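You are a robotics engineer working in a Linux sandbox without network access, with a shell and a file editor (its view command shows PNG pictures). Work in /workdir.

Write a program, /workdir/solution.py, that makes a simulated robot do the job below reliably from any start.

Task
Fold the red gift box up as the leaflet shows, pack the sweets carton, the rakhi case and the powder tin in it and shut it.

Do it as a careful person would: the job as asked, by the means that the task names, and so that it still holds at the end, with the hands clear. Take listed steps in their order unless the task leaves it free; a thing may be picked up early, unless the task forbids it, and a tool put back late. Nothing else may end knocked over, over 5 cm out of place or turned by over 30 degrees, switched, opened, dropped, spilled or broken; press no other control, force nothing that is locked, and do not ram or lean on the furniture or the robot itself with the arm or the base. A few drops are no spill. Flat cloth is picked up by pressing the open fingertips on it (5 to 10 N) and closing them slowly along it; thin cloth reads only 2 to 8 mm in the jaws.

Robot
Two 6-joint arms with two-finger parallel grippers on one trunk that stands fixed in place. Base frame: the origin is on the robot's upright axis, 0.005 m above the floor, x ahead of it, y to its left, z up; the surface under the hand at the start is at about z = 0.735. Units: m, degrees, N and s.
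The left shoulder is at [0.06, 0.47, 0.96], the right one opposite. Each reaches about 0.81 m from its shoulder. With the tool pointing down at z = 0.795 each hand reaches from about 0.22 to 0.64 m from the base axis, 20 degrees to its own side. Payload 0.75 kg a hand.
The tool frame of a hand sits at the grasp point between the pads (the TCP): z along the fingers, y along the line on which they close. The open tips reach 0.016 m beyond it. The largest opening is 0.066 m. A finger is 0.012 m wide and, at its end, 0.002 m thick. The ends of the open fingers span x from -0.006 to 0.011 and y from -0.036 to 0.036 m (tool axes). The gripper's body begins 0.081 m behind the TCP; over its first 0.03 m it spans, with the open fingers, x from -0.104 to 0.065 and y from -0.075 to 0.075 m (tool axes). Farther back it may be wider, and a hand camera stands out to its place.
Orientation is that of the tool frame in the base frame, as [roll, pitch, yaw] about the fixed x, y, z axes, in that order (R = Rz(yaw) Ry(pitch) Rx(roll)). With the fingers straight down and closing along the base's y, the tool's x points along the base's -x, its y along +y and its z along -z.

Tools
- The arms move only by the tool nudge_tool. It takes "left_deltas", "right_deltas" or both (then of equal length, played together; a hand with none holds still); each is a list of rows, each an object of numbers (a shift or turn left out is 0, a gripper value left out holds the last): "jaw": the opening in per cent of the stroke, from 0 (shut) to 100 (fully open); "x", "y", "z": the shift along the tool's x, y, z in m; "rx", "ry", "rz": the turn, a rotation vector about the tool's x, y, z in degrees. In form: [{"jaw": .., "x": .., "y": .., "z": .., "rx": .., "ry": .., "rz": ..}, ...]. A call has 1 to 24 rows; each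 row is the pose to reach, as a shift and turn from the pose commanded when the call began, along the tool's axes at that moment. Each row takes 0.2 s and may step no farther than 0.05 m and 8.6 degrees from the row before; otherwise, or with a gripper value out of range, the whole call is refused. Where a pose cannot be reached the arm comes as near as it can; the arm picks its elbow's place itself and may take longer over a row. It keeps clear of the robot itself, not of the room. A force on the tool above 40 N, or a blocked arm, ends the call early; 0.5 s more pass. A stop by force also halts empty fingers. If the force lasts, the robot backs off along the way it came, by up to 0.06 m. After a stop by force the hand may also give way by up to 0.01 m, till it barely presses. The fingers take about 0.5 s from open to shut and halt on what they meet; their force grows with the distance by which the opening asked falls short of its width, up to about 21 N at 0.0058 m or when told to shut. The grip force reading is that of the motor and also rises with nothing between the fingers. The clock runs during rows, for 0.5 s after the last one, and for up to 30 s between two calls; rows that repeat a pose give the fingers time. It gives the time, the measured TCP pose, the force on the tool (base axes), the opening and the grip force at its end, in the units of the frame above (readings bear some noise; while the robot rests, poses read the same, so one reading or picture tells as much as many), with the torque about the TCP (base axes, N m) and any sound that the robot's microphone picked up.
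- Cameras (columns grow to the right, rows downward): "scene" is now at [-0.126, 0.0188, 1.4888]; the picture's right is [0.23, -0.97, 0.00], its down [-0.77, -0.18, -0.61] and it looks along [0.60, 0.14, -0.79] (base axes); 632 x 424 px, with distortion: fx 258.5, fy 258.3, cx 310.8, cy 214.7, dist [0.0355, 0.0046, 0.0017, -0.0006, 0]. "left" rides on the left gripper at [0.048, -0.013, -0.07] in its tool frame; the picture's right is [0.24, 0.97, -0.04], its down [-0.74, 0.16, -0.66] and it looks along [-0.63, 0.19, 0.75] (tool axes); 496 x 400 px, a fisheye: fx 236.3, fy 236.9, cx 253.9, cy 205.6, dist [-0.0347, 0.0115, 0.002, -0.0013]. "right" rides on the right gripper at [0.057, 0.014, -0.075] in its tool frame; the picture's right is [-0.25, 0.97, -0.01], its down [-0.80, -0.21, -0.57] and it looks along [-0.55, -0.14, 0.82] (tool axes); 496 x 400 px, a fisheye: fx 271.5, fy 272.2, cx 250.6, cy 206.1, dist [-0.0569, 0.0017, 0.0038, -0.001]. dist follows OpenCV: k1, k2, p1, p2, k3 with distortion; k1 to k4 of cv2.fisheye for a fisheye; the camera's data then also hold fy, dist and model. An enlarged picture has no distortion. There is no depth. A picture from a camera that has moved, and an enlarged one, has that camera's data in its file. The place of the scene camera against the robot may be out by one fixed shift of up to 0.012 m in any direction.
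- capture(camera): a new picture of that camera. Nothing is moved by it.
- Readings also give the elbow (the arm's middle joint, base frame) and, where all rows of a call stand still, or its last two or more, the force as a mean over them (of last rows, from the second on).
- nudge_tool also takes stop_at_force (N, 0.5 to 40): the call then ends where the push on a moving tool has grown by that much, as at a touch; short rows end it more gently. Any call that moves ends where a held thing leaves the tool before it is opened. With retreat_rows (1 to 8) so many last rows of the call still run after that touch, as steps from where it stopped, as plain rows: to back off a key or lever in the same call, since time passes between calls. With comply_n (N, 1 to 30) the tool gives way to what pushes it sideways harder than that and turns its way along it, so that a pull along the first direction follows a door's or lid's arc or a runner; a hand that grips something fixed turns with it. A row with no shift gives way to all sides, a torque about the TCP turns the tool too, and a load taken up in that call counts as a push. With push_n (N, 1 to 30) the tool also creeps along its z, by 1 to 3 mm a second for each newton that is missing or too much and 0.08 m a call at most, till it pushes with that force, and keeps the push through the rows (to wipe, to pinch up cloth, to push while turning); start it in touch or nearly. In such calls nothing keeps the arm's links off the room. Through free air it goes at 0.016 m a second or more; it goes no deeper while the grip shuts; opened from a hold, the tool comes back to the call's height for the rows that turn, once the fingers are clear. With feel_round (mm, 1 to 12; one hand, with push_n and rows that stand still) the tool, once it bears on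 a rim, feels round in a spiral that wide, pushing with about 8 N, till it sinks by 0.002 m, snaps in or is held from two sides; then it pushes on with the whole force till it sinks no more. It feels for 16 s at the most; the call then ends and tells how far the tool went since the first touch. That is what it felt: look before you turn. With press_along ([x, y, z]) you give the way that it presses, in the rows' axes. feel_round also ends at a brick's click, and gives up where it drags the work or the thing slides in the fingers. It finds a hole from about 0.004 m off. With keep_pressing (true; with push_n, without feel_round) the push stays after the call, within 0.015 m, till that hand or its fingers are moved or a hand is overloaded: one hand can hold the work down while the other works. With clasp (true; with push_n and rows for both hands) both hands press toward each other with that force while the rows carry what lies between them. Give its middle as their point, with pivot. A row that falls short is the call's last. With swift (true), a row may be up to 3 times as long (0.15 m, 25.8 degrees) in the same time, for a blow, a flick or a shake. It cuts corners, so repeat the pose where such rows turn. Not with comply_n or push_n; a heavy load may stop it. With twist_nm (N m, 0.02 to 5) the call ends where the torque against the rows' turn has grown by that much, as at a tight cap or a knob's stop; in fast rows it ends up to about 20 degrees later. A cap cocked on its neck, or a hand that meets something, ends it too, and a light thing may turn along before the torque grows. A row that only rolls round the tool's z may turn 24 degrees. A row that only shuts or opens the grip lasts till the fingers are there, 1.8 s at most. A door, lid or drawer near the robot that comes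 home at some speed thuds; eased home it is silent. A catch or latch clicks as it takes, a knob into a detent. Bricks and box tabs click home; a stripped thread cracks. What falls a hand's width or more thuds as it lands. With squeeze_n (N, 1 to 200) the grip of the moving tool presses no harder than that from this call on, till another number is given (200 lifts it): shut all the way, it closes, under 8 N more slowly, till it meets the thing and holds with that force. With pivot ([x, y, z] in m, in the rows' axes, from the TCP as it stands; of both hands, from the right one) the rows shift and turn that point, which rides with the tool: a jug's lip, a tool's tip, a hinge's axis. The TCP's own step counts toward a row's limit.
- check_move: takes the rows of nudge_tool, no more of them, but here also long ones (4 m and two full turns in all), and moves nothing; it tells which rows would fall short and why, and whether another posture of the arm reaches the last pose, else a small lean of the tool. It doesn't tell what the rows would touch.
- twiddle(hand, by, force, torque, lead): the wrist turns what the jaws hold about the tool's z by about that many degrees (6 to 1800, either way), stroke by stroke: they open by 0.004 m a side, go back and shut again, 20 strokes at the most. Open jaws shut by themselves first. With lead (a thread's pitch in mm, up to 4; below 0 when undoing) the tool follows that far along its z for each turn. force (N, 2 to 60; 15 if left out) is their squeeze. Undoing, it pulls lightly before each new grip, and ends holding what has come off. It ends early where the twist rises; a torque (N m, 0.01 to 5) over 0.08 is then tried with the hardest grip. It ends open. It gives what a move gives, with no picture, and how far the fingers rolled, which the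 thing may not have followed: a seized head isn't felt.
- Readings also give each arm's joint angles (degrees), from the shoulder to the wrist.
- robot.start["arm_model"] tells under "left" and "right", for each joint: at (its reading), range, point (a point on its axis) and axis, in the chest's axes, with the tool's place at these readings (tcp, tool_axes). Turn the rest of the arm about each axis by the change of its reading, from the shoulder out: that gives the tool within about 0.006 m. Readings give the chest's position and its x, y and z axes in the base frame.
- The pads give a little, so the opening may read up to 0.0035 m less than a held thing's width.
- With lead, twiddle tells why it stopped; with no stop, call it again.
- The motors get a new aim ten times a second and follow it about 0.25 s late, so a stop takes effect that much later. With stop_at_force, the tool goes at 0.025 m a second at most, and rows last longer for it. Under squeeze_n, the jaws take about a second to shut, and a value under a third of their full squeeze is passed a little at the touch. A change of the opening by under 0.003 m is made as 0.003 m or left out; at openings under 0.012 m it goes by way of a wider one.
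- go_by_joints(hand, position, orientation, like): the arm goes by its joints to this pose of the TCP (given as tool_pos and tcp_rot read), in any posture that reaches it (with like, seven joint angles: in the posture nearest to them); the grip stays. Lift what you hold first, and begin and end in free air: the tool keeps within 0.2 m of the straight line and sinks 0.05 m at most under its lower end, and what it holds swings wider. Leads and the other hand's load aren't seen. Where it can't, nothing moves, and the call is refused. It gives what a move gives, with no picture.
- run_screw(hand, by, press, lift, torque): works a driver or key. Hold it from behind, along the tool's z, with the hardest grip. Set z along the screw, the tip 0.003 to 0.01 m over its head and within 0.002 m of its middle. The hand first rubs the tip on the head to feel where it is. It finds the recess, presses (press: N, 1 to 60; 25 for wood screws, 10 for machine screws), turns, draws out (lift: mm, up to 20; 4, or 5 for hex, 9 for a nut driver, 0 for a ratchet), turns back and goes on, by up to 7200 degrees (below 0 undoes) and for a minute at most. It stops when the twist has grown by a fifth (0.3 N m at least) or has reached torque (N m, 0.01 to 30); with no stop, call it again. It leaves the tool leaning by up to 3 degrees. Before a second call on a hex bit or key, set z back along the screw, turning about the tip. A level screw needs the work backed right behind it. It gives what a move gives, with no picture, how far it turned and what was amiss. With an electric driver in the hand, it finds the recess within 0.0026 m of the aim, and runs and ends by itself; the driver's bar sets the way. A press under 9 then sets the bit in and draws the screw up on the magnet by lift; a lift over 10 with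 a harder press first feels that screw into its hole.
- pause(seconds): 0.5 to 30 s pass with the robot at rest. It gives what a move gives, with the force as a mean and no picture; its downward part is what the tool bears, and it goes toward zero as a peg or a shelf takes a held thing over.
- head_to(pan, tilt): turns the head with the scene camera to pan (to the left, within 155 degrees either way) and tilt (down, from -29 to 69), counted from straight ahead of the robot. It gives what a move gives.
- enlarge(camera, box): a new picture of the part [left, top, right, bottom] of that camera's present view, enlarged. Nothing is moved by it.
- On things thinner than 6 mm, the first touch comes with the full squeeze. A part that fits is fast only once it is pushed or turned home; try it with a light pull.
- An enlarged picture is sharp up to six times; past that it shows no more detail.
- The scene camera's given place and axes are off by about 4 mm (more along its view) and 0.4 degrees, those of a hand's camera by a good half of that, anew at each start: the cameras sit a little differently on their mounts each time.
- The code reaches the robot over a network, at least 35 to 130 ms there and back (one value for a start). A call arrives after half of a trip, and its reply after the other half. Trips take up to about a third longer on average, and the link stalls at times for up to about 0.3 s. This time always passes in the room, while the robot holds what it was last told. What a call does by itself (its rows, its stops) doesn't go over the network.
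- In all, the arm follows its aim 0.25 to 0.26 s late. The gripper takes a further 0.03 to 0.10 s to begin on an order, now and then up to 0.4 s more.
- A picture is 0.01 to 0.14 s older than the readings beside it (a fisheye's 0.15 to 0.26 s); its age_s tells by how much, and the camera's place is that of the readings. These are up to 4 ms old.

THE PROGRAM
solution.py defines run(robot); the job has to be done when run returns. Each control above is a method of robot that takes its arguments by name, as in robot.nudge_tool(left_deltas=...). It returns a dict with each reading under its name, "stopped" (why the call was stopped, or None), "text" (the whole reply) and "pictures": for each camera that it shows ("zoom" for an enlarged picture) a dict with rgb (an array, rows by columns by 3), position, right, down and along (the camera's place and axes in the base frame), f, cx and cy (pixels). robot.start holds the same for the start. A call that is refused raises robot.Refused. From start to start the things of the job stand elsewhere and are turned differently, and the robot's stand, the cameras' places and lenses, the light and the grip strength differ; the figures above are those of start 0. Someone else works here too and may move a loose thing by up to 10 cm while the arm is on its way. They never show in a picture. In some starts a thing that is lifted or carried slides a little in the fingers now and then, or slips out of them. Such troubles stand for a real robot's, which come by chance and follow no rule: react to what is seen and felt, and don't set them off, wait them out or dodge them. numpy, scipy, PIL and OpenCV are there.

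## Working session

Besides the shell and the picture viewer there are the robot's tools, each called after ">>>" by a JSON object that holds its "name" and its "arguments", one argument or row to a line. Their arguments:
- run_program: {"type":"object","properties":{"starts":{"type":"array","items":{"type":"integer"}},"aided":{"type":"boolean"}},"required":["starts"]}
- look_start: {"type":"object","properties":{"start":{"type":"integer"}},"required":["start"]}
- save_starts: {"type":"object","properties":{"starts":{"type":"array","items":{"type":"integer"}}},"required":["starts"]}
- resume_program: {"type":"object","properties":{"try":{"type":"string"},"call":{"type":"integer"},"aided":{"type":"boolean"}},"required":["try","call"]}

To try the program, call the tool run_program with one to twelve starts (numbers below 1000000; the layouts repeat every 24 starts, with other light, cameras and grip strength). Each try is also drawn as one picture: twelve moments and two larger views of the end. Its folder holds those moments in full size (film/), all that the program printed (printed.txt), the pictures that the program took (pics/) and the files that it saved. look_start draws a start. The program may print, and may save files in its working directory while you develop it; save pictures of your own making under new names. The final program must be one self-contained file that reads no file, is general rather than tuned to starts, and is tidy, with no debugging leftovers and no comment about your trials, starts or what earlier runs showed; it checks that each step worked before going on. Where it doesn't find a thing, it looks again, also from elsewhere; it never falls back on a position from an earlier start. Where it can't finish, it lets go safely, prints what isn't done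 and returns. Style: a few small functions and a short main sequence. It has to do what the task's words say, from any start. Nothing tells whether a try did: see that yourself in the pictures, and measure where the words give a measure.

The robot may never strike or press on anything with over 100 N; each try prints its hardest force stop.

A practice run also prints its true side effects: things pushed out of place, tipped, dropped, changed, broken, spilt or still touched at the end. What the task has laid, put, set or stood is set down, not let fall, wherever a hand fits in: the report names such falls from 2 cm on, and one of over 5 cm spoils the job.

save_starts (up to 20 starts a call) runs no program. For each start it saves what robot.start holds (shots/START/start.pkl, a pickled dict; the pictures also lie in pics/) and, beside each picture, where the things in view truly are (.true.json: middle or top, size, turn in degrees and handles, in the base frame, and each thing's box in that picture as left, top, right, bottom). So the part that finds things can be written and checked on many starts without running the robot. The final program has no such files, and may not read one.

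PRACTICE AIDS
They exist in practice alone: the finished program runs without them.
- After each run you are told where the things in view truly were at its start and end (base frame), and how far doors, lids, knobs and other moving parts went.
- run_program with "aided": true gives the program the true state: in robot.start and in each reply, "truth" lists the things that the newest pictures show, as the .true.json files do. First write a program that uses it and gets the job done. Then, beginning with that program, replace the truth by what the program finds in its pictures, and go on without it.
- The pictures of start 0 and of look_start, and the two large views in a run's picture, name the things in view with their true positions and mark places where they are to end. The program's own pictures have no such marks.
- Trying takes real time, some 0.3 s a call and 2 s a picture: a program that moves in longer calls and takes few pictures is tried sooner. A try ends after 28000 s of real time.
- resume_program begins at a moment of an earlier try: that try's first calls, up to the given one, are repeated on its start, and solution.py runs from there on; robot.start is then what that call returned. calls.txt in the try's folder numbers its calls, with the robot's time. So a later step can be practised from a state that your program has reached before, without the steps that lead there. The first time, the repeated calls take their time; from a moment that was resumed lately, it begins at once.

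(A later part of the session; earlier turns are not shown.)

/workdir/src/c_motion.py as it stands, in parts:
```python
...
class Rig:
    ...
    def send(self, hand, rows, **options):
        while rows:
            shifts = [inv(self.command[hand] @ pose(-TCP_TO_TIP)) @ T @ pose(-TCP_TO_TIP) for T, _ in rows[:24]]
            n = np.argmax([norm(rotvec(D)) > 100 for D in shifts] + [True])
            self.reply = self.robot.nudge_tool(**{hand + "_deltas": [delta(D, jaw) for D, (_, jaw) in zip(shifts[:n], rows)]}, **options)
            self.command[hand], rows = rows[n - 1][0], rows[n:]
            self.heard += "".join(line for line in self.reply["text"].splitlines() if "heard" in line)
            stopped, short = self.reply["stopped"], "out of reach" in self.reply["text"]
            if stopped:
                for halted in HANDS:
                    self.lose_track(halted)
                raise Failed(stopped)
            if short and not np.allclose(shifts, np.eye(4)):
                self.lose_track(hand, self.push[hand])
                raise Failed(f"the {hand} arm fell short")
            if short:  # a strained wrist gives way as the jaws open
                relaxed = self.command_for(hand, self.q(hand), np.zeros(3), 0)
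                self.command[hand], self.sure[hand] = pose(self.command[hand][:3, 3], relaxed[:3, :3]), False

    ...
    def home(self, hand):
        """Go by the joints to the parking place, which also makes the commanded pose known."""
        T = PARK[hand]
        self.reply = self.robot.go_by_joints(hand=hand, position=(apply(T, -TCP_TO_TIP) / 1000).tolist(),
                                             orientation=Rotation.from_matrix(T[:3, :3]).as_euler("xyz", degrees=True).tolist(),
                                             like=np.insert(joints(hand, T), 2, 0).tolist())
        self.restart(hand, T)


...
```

```bash
cd /workdir && cat src/e_work.py src/g_pack.py src/h_main.py; cat rs; cat fin; cat dry
```

```text
# ---------------------------------------------------------------- working on the box, with poses in its frame

# What a hand has to do: any one of some ways, each a list of poses, taken either way round; each later way costs a toll more.
# It may have to press down there with a force.
Need = namedtuple("Need", "hand opening ways toll force", defaults=[0, 0])
SIDES = {"far side": pose((91, 0, CARD / 2), rot(-90 * Z)), "near side": pose((-91, 0, CARD / 2), rot(90 * Z))}
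BEFORE = pose(-50 * Z)
DWELL = 9
STEEP = 43


def folded(angles):
    return panel_frames(np.eye(4), angles)


def astride(point, opening=0, tilt=0):
    """Jaws that close along y, tilted about x, with the fingertip of lesser y on a point (the other for a negative opening)."""
    return pose(point, rot(X * tilt)) @ pose(Y * opening / 2, DOWN)


def slewed(way, yaws):
    """Variants of a way, with the hand turned about the vertical through its fingertips."""
    return [[about(T[:3, 3], Z * yaw) @ T for T in way] for yaw in yaws]


def choose(rig, need, boxes, other=None):
    """The way that leaves the most room with the box at some poses: its cramp and its poses."""
    ways = [[T @ flip for T in way] for way in need.ways for flip in FLIPS]
    cramps = [rig.cramp(need.hand, [box @ T for box in boxes for T in way], need.opening, other, need.force) + k // 2 * need.toll
              for k, way in enumerate(ways)]
    return min(cramps), ways[np.argmin(cramps)]


def best_way(rig, need, beside=()):
    """The poses of the way that leaves the most room, also to the other hand at some poses."""
    box = rig.belief.box
    return choose(rig, need, [box], rig.other_arm(need.hand, [box @ T for T in beside]))[1]


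def follow(rig, hand, *path, push=(0, 0, 0), **options):
    box = rig.belief.box
    rig.move(hand, *[box @ T for T in path], push=box[:3, :3] @ push, **options)


def approach(rig, hand, T, jaw, doubts=()):
    """Go to a pose in free air, and make sure from there that the box is still in its place."""
    rig.travel(hand, rig.belief.box @ T, jaw=jaw, rest=1)
    rig.settle(hand, ASTRAY)
    moved = rig.look(hand, doubts=doubts)
    require(moved < 40, "the box was moved")
    if moved > 8:
        follow(rig, hand, T)


def press(rig, need, force, beside=()):
    """Hold the box down; returns the hand's pose."""
    T = best_way(rig, need, beside)[0]
    approach(rig, need.hand, raised(T, 60), need.opening)
    follow(rig, need.hand, raised(T, 12))
    rig.settle(need.hand, 1.2)
    follow(rig, need.hand, T, step=4, push=-force * Z)
    return T


def side_grip(rig, name, y=0):
    """The pose for pinching a side that stands; it leaves the side leaning out, clear of the lid's wing."""
    return pose(Y * y) @ SIDES[name] @ pose(R=rot(X * min(rig.belief.angles[name] - 90, -3))) @ astride(25 * Z)


def sliding(rig, sides):
    angles = rig.belief.angles
    clear_of_lid = np.clip(angles["back"] + angles["lid"] - 55, 0, 50)
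    grips = [side_grip(rig, name, clear_of_lid) for name in sides if angles[name] > STEEP]
    return Need("right", 36, [[grip @ BEFORE, grip] for grip in grips])


def slide(rig, goal, grips):
    """Pinch a side and slide the box to another pose."""
    rig.park("left")
    before, grip = choose(rig, grips, [rig.belief.box, goal])[1]
    approach(rig, "right", before, 36)
    follow(rig, "right", grip, step=15)
    require(rig.grip("right", 0) > 0.3, "the right hand missed the side")
    start = rig.belief.box
    rig.belief.x[[0, 1, 5]] = *goal[:2, 3], bearing(goal[:3, 0])
    rig.move("right", *[blend(start, goal, t) @ raised(grip, 2) for t in np.linspace(0, 1, 5)], goal @ grip, step=10)
    rig.grip("right", 30)
    rig.withdraw("right", 70)
    rig.look("right", shift=10)


def make_room(rig, *needs):
    """If the hands would be cramped or the board is in the way, and a side stands to take it by, slide the box to a better place.

    Returns how often it was slid."""
    belief, grips = rig.belief, sliding(rig, SIDES)
    points = apply(inv(belief.box), edges_in_space(belief.x)[0][::3])
    borne = np.r_[0.85 * PANELS["floor"][1], [(0, -150, 0), (0, points[:, 1].max(), 0)]]

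    def clearances(box):
        return np.array([block.clearance(apply(box, points)) + 10 for block in [DECK, *rig.blocks.values()]]
                        + [rig.on_table(apply(box, borne)) + PLENTY + 15])

    def moved(change):
        return belief.box @ pose([*change[:2], 0], rot(Z * change[2] / 3))

    def cramp(box):
        return sum(choose(rig, need, [box])[0] for need in needs) + shortfall(rig.blocks["board"].clearance(apply(box, points)) + 10)

    def cost(change):
        lacking = np.maximum(PLENTY - clearances(belief.box), 0)
        passing = np.min([clearances(moved(t * change)) + (1 - t) * lacking for t in (1 / 3, 2 / 3, 1)], axis=0)
        return 3 * shortfall(passing) + 10 * norm(change) + choose(rig, grips, [belief.box, moved(change)])[0] + cramp(moved(change))

    for slides in range(3):
        worthwhile = 0.7 * cramp(belief.box) - 1500
        if not grips.ways or worthwhile < choose(rig, grips, [belief.box])[0]:
            return slides
        start = min(np.array(list(product((0, -70, 50), (0, -60, 60), (0, -60, 60)))), key=cost)
        best = minimize(cost, start, method="Nelder-Mead", options={"initial_simplex": start + 25 * np.eye(4, 3), "maxfev": 70})
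        if best.fun > worthwhile:
            return slides
        slide(rig, moved(best.x), grips)
    return 3


def ramp(start, end, n=12):
    """States of the creases on the way from one to another."""
    return [start | {name: start[name] + t * (end[name] - start[name]) for name in end} for t in np.linspace(0, 1, n)]


def crease(rig, hand, name, grip, peak, rest):
    """Carry a pinched panel until its creases are overbent, let them take a set, bring it back to about that and let go."""
    angles = rig.belief.angles
    for key in rest:
        rig.belief.expect(key, rest[key], 8)
    follow(rig, hand, *[folded(state)[name] @ grip for state in ramp(angles, peak)], step=10)
    rig.wait(DWELL)
    follow(rig, hand, *[folded(state)[name] @ grip for state in ramp(angles | peak, rest, 6)], step=12)
    rig.grip(hand, 26)
    rig.withdraw(hand, 60)


def bending(name, grips, angles, peak):
    frames = [folded(state)[name] for state in ramp(angles, peak, 6)]
    return Need("right", 20, [[frames[0] @ grip @ BEFORE] + [T @ grip for T in frames] for grip in grips], 500)


def bend(rig, name, grips, peak, rest):
    """Pinch a panel that stands free at one of some grips, given on the flat blank, and crease it."""
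    def panel():
        return folded(rig.belief.angles)[name]

    grip = inv(panel()) @ best_way(rig, bending(name, grips, rig.belief.angles, peak))[1]
    approach(rig, "right", panel() @ grip @ BEFORE, 32)
    follow(rig, "right", panel() @ grip @ pose(-35 * Z), panel() @ grip, step=15)
    require(rig.grip("right", 0, 10) > 0.3, f"the right hand missed the {name}")
    crease(rig, "right", name, grip, peak, rest)
    rig.look("right", doubts=[name, "flap"] if "wing" in name else [name])


# ---------------------------------------------------------------- packing

SLOTS = {"sweets carton": (0, -34, CARD), "rakhi case": (-30, 29, CARD), "powder tin": (36, 28, CARD)}
FINGER_GAP = 4
GENTLE = 15
EASY = 10000


def obstacles(rig, name):
    """The box's standing panels and the other gifts, as blocks."""
    panels = [Block(T @ pose((corners.min(0) + corners.max(0)) / 2), np.ptp(corners, axis=0))
              for T, (parent, corners) in zip(rig.belief.frames.values(), PANELS.values()) if parent]
    return panels + [rig.blocks[other] for other in GIFTS if other != name]


def turns(name):
    return [pose(R=rot(Z * angle)) for angle in range(0, 360, GIFTS[name].symmetry or 45)]


def holds(rig, name, frame):
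    """For each hand and lean, the roomiest pose that holds a gift at a place: its cramp, and the pose."""
    blocks, opening, best = obstacles(rig, name), min(66, rig.blocks[name].size[1] + 2 * FINGER_GAP), {}
    for hand, lean in product(HANDS, (0, 12, -12, 25, -25, 40, -40)):
        options = []
        for turn in turns(name):
            T = frame @ turn @ pose(Z * (4 + abs(lean) / 15), attitude(0, lean))
            centres, radii = arm_balls(hand, joints(hand, T), opening)
            room = min((block.distance(centres) - radii).min() for block in blocks)
            options.append((rig.cramp(hand, [T, raised(T, 65)]) + shortfall(3 * room + 8) + 20 * abs(lean), T))
        best[hand, lean] = min(options, key=lambda option: option[0])
    return best


def transfer(starts, ends):
    """The best hold to carry a gift with from one place to another: cramp, hand and the poses at both."""
    key = min(starts, key=lambda key: starts[key][0] + ends[key][0])
    return starts[key][0] + ends[key][0], key[0], starts[key][1], ends[key][1]


def free_places(rig, name):
    """Some places for a gift, wholly on the board or wholly on the table, that are in easy reach of both hands."""
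    size, board, places = rig.blocks[name].size, rig.blocks["board"], []
    blocks = obstacles(rig, name) + [rig.blocks["leaflet"]]
    rim = outline(GIFTS["rakhi case"], size)[0][::4]
    for point, yaw in product(grid(range(260, 560, 20), np.arange(-220, 200, 20)).reshape(-1, 3), range(0, GIFTS[name].symmetry or 1, 45)):
        frame = pose(ground(rig, point, name), rot(Z * yaw))
        points = apply(frame, rim)
        edge = board.distance(points, 2)
        if (edge.max() < 0 or edge.min() > 14) and rig.on_table(points[::4]) > 0:
            room = min(block.distance(points + 12 * Z).min() for block in blocks)
            stretch = max(norm((point - SHOULDER[hand])[:2]) - reach for hand, reach in (("right", 540), ("left", 620)))
            places += [(max(stretch, 0) - 3 * min(room, 35), frame)] * bool(room > 12)
    chosen = []
    for _, frame in sorted(places, key=lambda place: place[0]):
        if all(norm((frame - other)[:3, 3]) + norm(rotvec(inv(frame) @ other)) > 50 for other in chosen):
            chosen.append(frame)
    return chosen[:6]


def plan_transfer(rig, name):
    """The next move of a gift, straight into its slot if that is easy, else to a place from which it is, and its cramp."""
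    starts, ends = holds(rig, name, rig.blocks[name].frame), holds(rig, name, rig.belief.box @ pose(SLOTS[name]))
    plans = [transfer(starts, ends)]
    if plans[0][0] > min(cramp for cramp, _ in ends.values()) + 4000:
        for between in (holds(rig, name, frame) for frame in free_places(rig, name)):
            cramp, *move = transfer(starts, between)
            plans.append((cramp + transfer(between, ends)[0] + 2500, *move))
    cramp, *move = min(plans, key=lambda plan: plan[0])
    return cramp, name, *move


def carry(rig, name, hand, end):
    """Carry a gift to a pose of the hand, no higher than it has to be to pass over what lies on the way."""
    start, radius = rig.aimed(hand), norm(rig.blocks[name].size[:2]) / 2 + 25
    path, edges = rig.across(hand, start, end, 20), edges_in_space(rig.belief.x)[0]
    walls = edges[edges[:, 2] < rig.belief.x[2] + WALL + 5]
    for T in path:
        T[2, 3] = walls[norm(walls[:, :2] - T[:2, 3], axis=1) < radius, 2].max(initial=rig.belief.x[2] + 28) + 19
    rig.move(hand, *path, step=21)
    rig.settle(hand, 1.2)
    rig.move(hand, raised(end, 8), step=12)
    rig.move(hand, raised(end, -1), step=3)


def move_gift(rig, name, hand, start, end):
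    """Pick a gift up, after a close look at it, and set it down elsewhere."""
    seen = rig.blocks[name]
    rig.park(OTHER[hand])
    rig.travel(hand, raised(start @ pose(-50 * Z), 25), jaw=66, rest=2)
    require(sight(rig, name, rig.view(hand), seen.frame[:3, 3], 16), f"the {name} was moved")
    frame = max((rig.blocks[name].frame @ turn for turn in turns(name)), key=lambda T: np.vdot(T[:3, :3], seen.frame[:3, :3]))
    frame[2, 3] = seen.frame[2, 3]
    start, width = frame @ inv(seen.frame) @ start, seen.size[1]
    rig.move(hand, raised(start, 24), jaw=min(66, width + 3 * FINGER_GAP))
    rig.settle(hand)
    now, share = refine(rig.belief.x, rig.view(hand), GIFTS[name], rig.blocks[name])
    require(share > 0.4 and norm((now.frame - frame)[:2, 3]) < 7, f"the {name} was moved")
    rig.move(hand, start, step=6)
    require(abs(rig.grip(hand, 0, GENTLE) - width) < 7, f"the fingers missed the {name}")
    try:
        carry(rig, name, hand, end)
    except Failed:
        if abs(rig.grip(hand, 0, GENTLE) - width) < 7:
            carry(rig, name, hand, start)
        raise
    rig.grip(hand, min(66, width + 2 * FINGER_GAP), GENTLE)
    rig.move(hand, raised(end, 70), step=15, rest=1)
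    rig.blocks[name] = Block(end @ inv(start) @ frame, seen.size)


PACKING = Need("right", 66, [[pose(slot, attitude(0, 0)) for slot in SLOTS.values()]])


def in_slot(rig, name):
    return norm(apply(inv(rig.belief.box), rig.blocks[name].frame[:3, 3]) - SLOTS[name]) < 12


def find_again(rig, name):
    """Find a gift from the head or, where something hides it, from a hand that passes from its last place to the box."""
    if find_gift(rig, name):
        return
    for roll, point in product((0, 80), np.linspace(rig.blocks[name].frame[:3, 3], rig.belief.x[:3], 3)):
        hand = nearer_hand(point)
        rig.park(OTHER[hand])
        rig.travel(hand, lookout(rig, hand, apply(inv(rig.belief.box), point + 130 * Z), 0, 0, roll), jaw=66, rest=2)
        if sight(rig, name, rig.view(hand), point, 90):
            return
    raise Failed(f"the {name} isn't in sight")


def draw_nearer(rig, name):
    """Reach over a gift with slanting fingers and draw it toward the nearer shoulder."""
    block = rig.blocks[name]
    middle = apply(block.frame, Z * (block.size[2] - 10))
    hand = nearer_hand(middle)
    out = unit((middle - SHOULDER[hand]) * [1, 1, 0])
    ahead = middle + np.outer(range(100), out)
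    behind = ahead[block.distance(ahead) < 22][-1]
    path = [min((pose(behind - way * out, attitude(bearing(out), lean)) for lean in range(0, 56, 4)), key=lambda T: rig.cramp(hand, [T]))
            for way in (0, 45, 90)]
    rig.park(OTHER[hand])
    rig.travel(hand, raised(path[0], 30), jaw=28)
    rig.settle(hand, 1.2)
    rig.move(hand, *path, step=6)
    rig.move(hand, pose(10 * out + 40 * Z) @ path[-1])


def easiest_move(rig, names):
    plans = []
    for name in names:
        if all(cramp > EASY for cramp, *_ in plans):
            plans.append(plan_transfer(rig, name))
    return min(plans, key=lambda plan: plan[0])[1:]


def pack(rig):
    """Set the gifts down in their slots, by way of a place between the hands if need be, until all are seen there."""
    for _ in range(20):
        rig.look()
        make_room(rig, PACKING)
        for name in GIFTS:
            find_again(rig, name)
        waiting = [name for name in GIFTS if not in_slot(rig, name)]
        if not waiting:
            return
        name, hand, start, end = easiest_move(rig, waiting)
        try:
            if min(rig.margins(hand, start)) < 0:
                draw_nearer(rig, name)
            else:
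                move_gift(rig, name, hand, start, end)
            rig.park(hand)
        except Failed:
            let_go(rig)
    raise Failed("the gifts aren't all in their places")

# ---------------------------------------------------------------- the job

LID_DOUBTS = [sweep("back", "lid", flap=0) + sweep("back", "lid", flap=60), "flap", *WING_GRIPS]
STEPS = [("find the box and the gifts", survey, []),
         ("raise the sides", raise_sides, []),
         ("bring the box between the hands", bring_in_left, []),
         ("turn the front ears in", lambda rig: turn_ears(rig, "front", ON_INNER_WALL), ["far front ear", "near front ear"]),
         ("raise and lock the front wall", lock_front, [sweep("front", "inner", rim=8) + [TRAY]]),
         ("turn the back ears in", lambda rig: turn_ears(rig, "back", ON_RIM), ["far back ear", "near back ear"]),
         ("raise the back wall and crease the lid", crease_lid, LID_DOUBTS),
         ("pack the gifts", pack, []),
         ("shut the lid", shut, LID_DOUBTS)]


def take_stock(rig, doubts):
    """See from the head, and then from a hand as well, where the box is and how its creases stand."""
    rig.belief.expect("pitch", 0, 0.01)
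    for name, angle in rig.belief.angles.items():
        rig.belief.expect(name, angle, 0.5 if name in TRAY and "click" in rig.heard else 0.1 + abs(angle) / 20)
    rig.look(doubts=doubts[:1], shift=10)
    rig.travel("right", lookout(rig, "right", (0, -50, rig.clear_height() - rig.belief.x[2] + 40), 0, 0, -45), jaw=66, rest=2)
    rig.look("right", doubts=doubts)
    rig.park("right")


def attempt(rig, step, doubts):
    """Do a step; after a mishap let go, take stock and try again. Returns the last complaint, if any."""
    complaint = None
    for _ in range(7):
        try:
            rig.retrying = bool(complaint)
            if rig.retrying and rig.table is not None:
                take_stock(rig, doubts)
            return step(rig)
        except (Failed, rig.robot.Refused) as mishap:
            complaint = str(mishap)
            let_go(rig)
    return complaint


def run(robot):
    rig = Rig(robot)
    for k, (_, step, doubts) in enumerate(STEPS):
        if complaint := attempt(rig, step, doubts):
            print(f"Stopped because {complaint}. Not done:", "; ".join(what for what, _, _ in STEPS[k:]))
            return
    let_go(rig)
    print("The box is folded, packed and shut.")
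#!/bin/bash
# rs run state step [laststep] [tries]  |  rs - [laststep] [tries]
if [ "$1" = "-" ]; then l="RESUME,LASTSTEP,TRIES=None,${2:-99},${3:-1}"; else l="RESUME,LASTSTEP,TRIES=('$1',$2,$3),${4:-99},${5:-1}"; fi
sed -i "1s/.*/$l/" dev/e1.py; ./mk dev/e1.py
#!/bin/bash
cd /workdir; python3 - <<'P'
import glob
open('solution.py','w').write('\n\n\n'.join(open(f).read().strip('\n') for f in sorted(glob.glob('src/*.py')))+'\n')
P
python3 -c "import solution" && wc solution.py && awk 'length>140{print FILENAME": "FNR": "length}' solution.py; rm -rf __pycache__
#!/bin/bash
cd /workdir; (OMP_NUM_THREADS=1 python3 dev/fake.py $1 > tmp/f1.txt 2>&1 &  OMP_NUM_THREADS=1 python3 dev/fake.py $2 > tmp/f2.txt 2>&1; wait); cat tmp/f1.txt tmp/f2.txt | sed 's/  */ /g;s/\[ /[/g'
```

```bash
cd /workdir && cat dev/devtools.py | head -150; awk '{print $1,$2,$4}' runs/085_start19/calls.txt | sed -n 590,807p | tr '\n' ';' | sed 's/nudge_tool/n/g; s/enlarge/E/g; s/capture/C/g; s/go_by_joints/GO/g'
```

```text
import pickle,time,traceback
np.set_printoptions(precision=1,suppress=True,linewidth=200)
TN={'front wall':'front','wall top':'rim','inner wall':'inner','back wall':'back','lid':'lid','lid flap':'flap'}
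for a,b in(('left','far'),('right','near')):
    for c,d in(('side','side'),('front ear','front ear'),('back ear','back ear'),('lid wing','wing')): TN[a+' '+c]=b+' '+d
def log(*a):
    with open('log.txt','a') as f: print(*a,file=f)
def truth_of(r):
    A={TN[t['name'][13:]]:t['now'] for t in r.get('truth',[]) if t['name'][13:] in TN}
    b=[t for t in r.get('truth',[]) if t['name']=='red gift box']
    return A,(b and (*[round(1000*c) for c in b[0]['centre']],round(wrap(b[0]['yaw']+180)),b[0]['tilt']))
def overlay(x,v):
    im=np.ascontiguousarray(v.data['rgb'][...,::-1]);i,px,n,o=visible_edges(x,v)
    for p,k in zip(px,o): im[int(round(p[1])),int(round(p[0]))]=(255,0,0) if k else (0,255,0)
    return im
class Spy:
    def __init__(s,r): s.r=r;s.start=r.start;s.Refused=r.Refused;s.last=r.start;s.n=0
    def __getattr__(s,k):
        def f(**a):
            s.n+=1;s.last=r=getattr(s.r,k)(**a)
            for l in r['text'].split('\n'):
                if any(w in l for w in('sound','heard','click','thud','short','stopp','microph')): log('  !!',s.n,l[:160])
            return r
        return f
def slim(v): return {k:w for k,w in v.__dict__.items() if k!='rgb'}
def fat(d): return View(d['camera'],d['data'],d['q'],d['openings'])
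def save(rig,tag=''):
    d={k:v for k,v in rig.__dict__.items() if k not in('robot','belief','wide','blocks','reply')}
    pickle.dump(d|{'x':rig.belief.x,'cov':rig.belief.cov,'w':rig.wide and slim(rig.wide),'b':{k:(b.frame,b.size) for k,b in rig.blocks.items()}},open('state%d.pkl'%rig.robot.n,'wb'))
    if tag: log('== saved',rig.robot.n,tag,'t=%.0f'%rig.reply['time_s'])
def load(robot,path):
    rig=Rig(Spy(robot));d=pickle.load(open(path,'rb'));rig.belief.x=d.pop('x');rig.belief.cov=d.pop('cov');rig.wide=fat(d.pop('w'));rig.blocks={k:Block(*b) for k,b in d.pop('b',{}).items()};rig.__dict__.update(d)
    rig.robot.n=int(path.split('state')[-1][:-4]);return rig
def fing(rig,h='right'):
    T=inv(rig.belief.box)@rig.tip(h);j=rig.opening(h);p=apply(T,[(0,j/2,0),(0,-j/2,0)])
    return '%s %s w%.1f F%.1f %s'%(p[0],p[1],j,rig.reply[h+'_grasp_force'],np.round(rig.reply[h+'_force']).astype(int))
def tr(rig,tag,cam,*names):
    rig.overview() if cam=='scene' else rig.view(cam)
    A,b=truth_of(rig.robot.last);log('  ',rig.robot.n,tag,{k:round(A[k]) for k in CREASES if k in A and (k in names or names==('',))},b)
_look,_view,_update=Rig.look,Rig.view,Belief.update
TRUTHS,SHARES,LAST=[],[],{}
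def view2(rig,*a):
    v=_view(rig,*a);v.truth=rig.robot.last.get('truth',[]);v.x=rig.belief.x.copy();v.cov=rig.belief.cov.astype('f4');TRUTHS.append(truth_of(rig.robot.last))
    d=slim(v);d['data']=dict(d['data'],rgb=cv2.imencode('.png',d['data']['rgb'])[1]);pickle.dump(d,open('v%03d.pkl'%rig.robot.n,'wb'));return v
def update2(b,*a):
    s=_update(b,*a);SHARES.append(round(float(s),2));return s
def look2(rig,*cams,**k):
    TRUTHS.clear();SHARES.clear();bel=rig.belief
    try: return _look(rig,*cams,**k)
    finally:
        A={};b=None
        for a,bb in TRUTHS: A.update(a);b=bb or b
        show=[n for n,v in bel.angles.items() if abs(v-LAST.get(n,0))>3 or abs(A.get(n,v)-v)>4];LAST.update({n:bel.angles[n] for n in show})
        save(rig);log('   look',rig.robot.n,*SHARES,bel.x[[0,1,5]],b or '',' '.join('%s %.0f/%s'%(n,bel.angles[n],A.get(n,'?')) for n in show))
Rig.look,Rig.view,Belief.update=look2,view2,update2
_send0=Rig.send
def send0(rig,h,rows,**k):
    d=dict(h=h,cmd=rows[-1][0],aim=rig.aim[h].copy(),push=rig.push[h].copy(),heading=rig.heading[h].copy(),bias=rig.bias[h].copy(),prev=rows[-2][0] if len(rows)>1 else rig.command[h],fn=[f.name for f in traceback.extract_stack()[-7:-1]])
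    try: _send0(rig,h,rows,**k)
    finally:
        with open('moves.pkl','ab') as f: pickle.dump(d|dict(n=rig.robot.n,q=rig.q(h),r={k[len(h)+1:]:v for k,v in rig.reply.items() if k.startswith(h)}),f)
Rig.send=send0
590 1079.5 n;591 1080.2 n;592 1081.2 n;593 1081.2 C;594 1082.8 n;595 1084.6 n;596 1089.8 n;597 1090.6 n;598 1091.6 n;599 1092.3 n;600 1093.1 n;601 1094.6 n;602 1095.8 n;603 1097.2 n;604 1098.9 n;605 1103.3 n;606 1104.6 n;607 1104.7 E;608 1104.9 E;609 1105.2 E;610 1105.3 E;611 1109.7 n;612 1109.7 E;613 1109.8 C;614 1114.4 n;615 1117.7 n;616 1117.7 E;617 1117.8 C;618 1118.9 n;619 1120.2 n;620 1121.4 n;621 1124.1 n;622 1124.9 GO;623 1126.1 n;624 1130.2 n;625 1133.0 n;626 1133.8 GO;627 1133.8 E;628 1142.2 n;629 1142.3 E;630 1142.4 C;631 1155.9 n;632 1161.3 n;633 1161.3 E;634 1161.4 C;635 1162.9 n;636 1164.7 n;637 1166.4 n;638 1167.8 n;639 1169.2 n;640 1169.2 E;641 1169.3 C;642 1173.9 n;643 1178.2 n;644 1178.2 E;645 1178.3 C;646 1179.4 n;647 1180.8 n;648 1181.9 n;649 1186.3 n;650 1187.9 n;651 1188.7 GO;652 1188.7 E;653 1197.0 n;654 1197.0 E;655 1197.0 C;656 1210.2 n;657 1215.6 n;658 1215.7 E;659 1215.7 C;660 1217.3 n;661 1218.6 n;662 1220.4 n;663 1221.7 n;664 1223.1 n;665 1223.1 E;666 1223.2 C;667 1227.8 n;668 1232.2 n;669 1232.2 E;670 1232.3 C;671 1233.4 n;672 1234.7 n;673 1235.9 n;674 1240.3 n;675 1241.8 n;676 1242.7 GO;677 1242.7 E;678 1251.0 n;679 1251.0 E;680 1251.1 C;681 1264.5 n;682 1272.8 n;683 1272.8 E;684 1272.9 C;685 1274.0 n;686 1275.7 n;687 1279.7 n;688 1281.6 n;689 1281.7 E;690 1281.7 C;691 1283.5 n;692 1285.8 n;693 1289.3 n;694 1298.8 pause;695 1301.7 n;696 1303.0 n;697 1304.4 n;698 1304.5 E;699 1304.5 C;700 1309.9 n;701 1310.0 E;702 1310.0 C;703 1311.8 n;704 1314.3 n;705 1319.5 n;706 1329.0 pause;707 1331.8 n;708 1333.1 n;709 1334.5 n;710 1334.5 E;711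 1334.6 C;712 1340.6 n;713 1345.6 n;714 1345.6 E;715 1345.7 C;716 1347.2 n;717 1348.6 n;718 1350.5 n;719 1351.9 n;720 1353.2 n;721 1353.3 E;722 1353.3 C;723 1357.9 n;724 1362.1 n;725 1362.1 E;726 1362.2 C;727 1363.5 n;728 1364.9 n;729 1366.0 n;730 1370.5 n;731 1372.0 n;732 1372.8 GO;733 1372.9 E;734 1381.2 n;735 1381.2 E;736 1381.2 C;737 1393.9 n;738 1399.1 n;739 1399.1 E;740 1399.2 C;741 1400.7 n;742 1402.1 n;743 1404.0 n;744 1405.4 n;745 1406.8 n;746 1406.8 E;747 1406.9 C;748 1411.3 n;749 1415.5 n;750 1415.5 E;751 1415.6 C;752 1416.9 n;753 1418.3 n;754 1419.4 n;755 1423.8 n;756 1425.3 n;757 1426.2 GO;758 1426.2 E;759 1434.4 n;760 1434.4 E;761 1434.5 C;762 1447.5 n;763 1452.7 n;764 1452.7 E;765 1452.8 C;766 1454.3 n;767 1455.8 n;768 1457.6 n;769 1458.9 n;770 1460.3 n;771 1460.3 E;772 1460.4 C;773 1464.8 n;774 1468.9 n;775 1469.0 E;776 1469.0 C;777 1470.3 n;778 1471.7 n;779 1472.8 n;780 1477.2 n;781 1478.8 n;782 1479.6 GO;783 1479.6 E;784 1487.9 n;785 1487.9 E;786 1488.0 C;787 1501.2 n;788 1506.4 n;789 1506.4 E;790 1506.5 C;791 1508.1 n;792 1509.4 n;793 1511.2 n;794 1512.5 n;795 1513.9 n;796 1513.9 E;797 1514.0 C;798 1518.4 n;799 1522.5 n;800 1522.6 E;801 1522.7 C;802 1524.0 n;803 1525.3 n;804 1526.5 n;805 1530.9 n;806 1532.4 n;807 1533.2 GO;
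```

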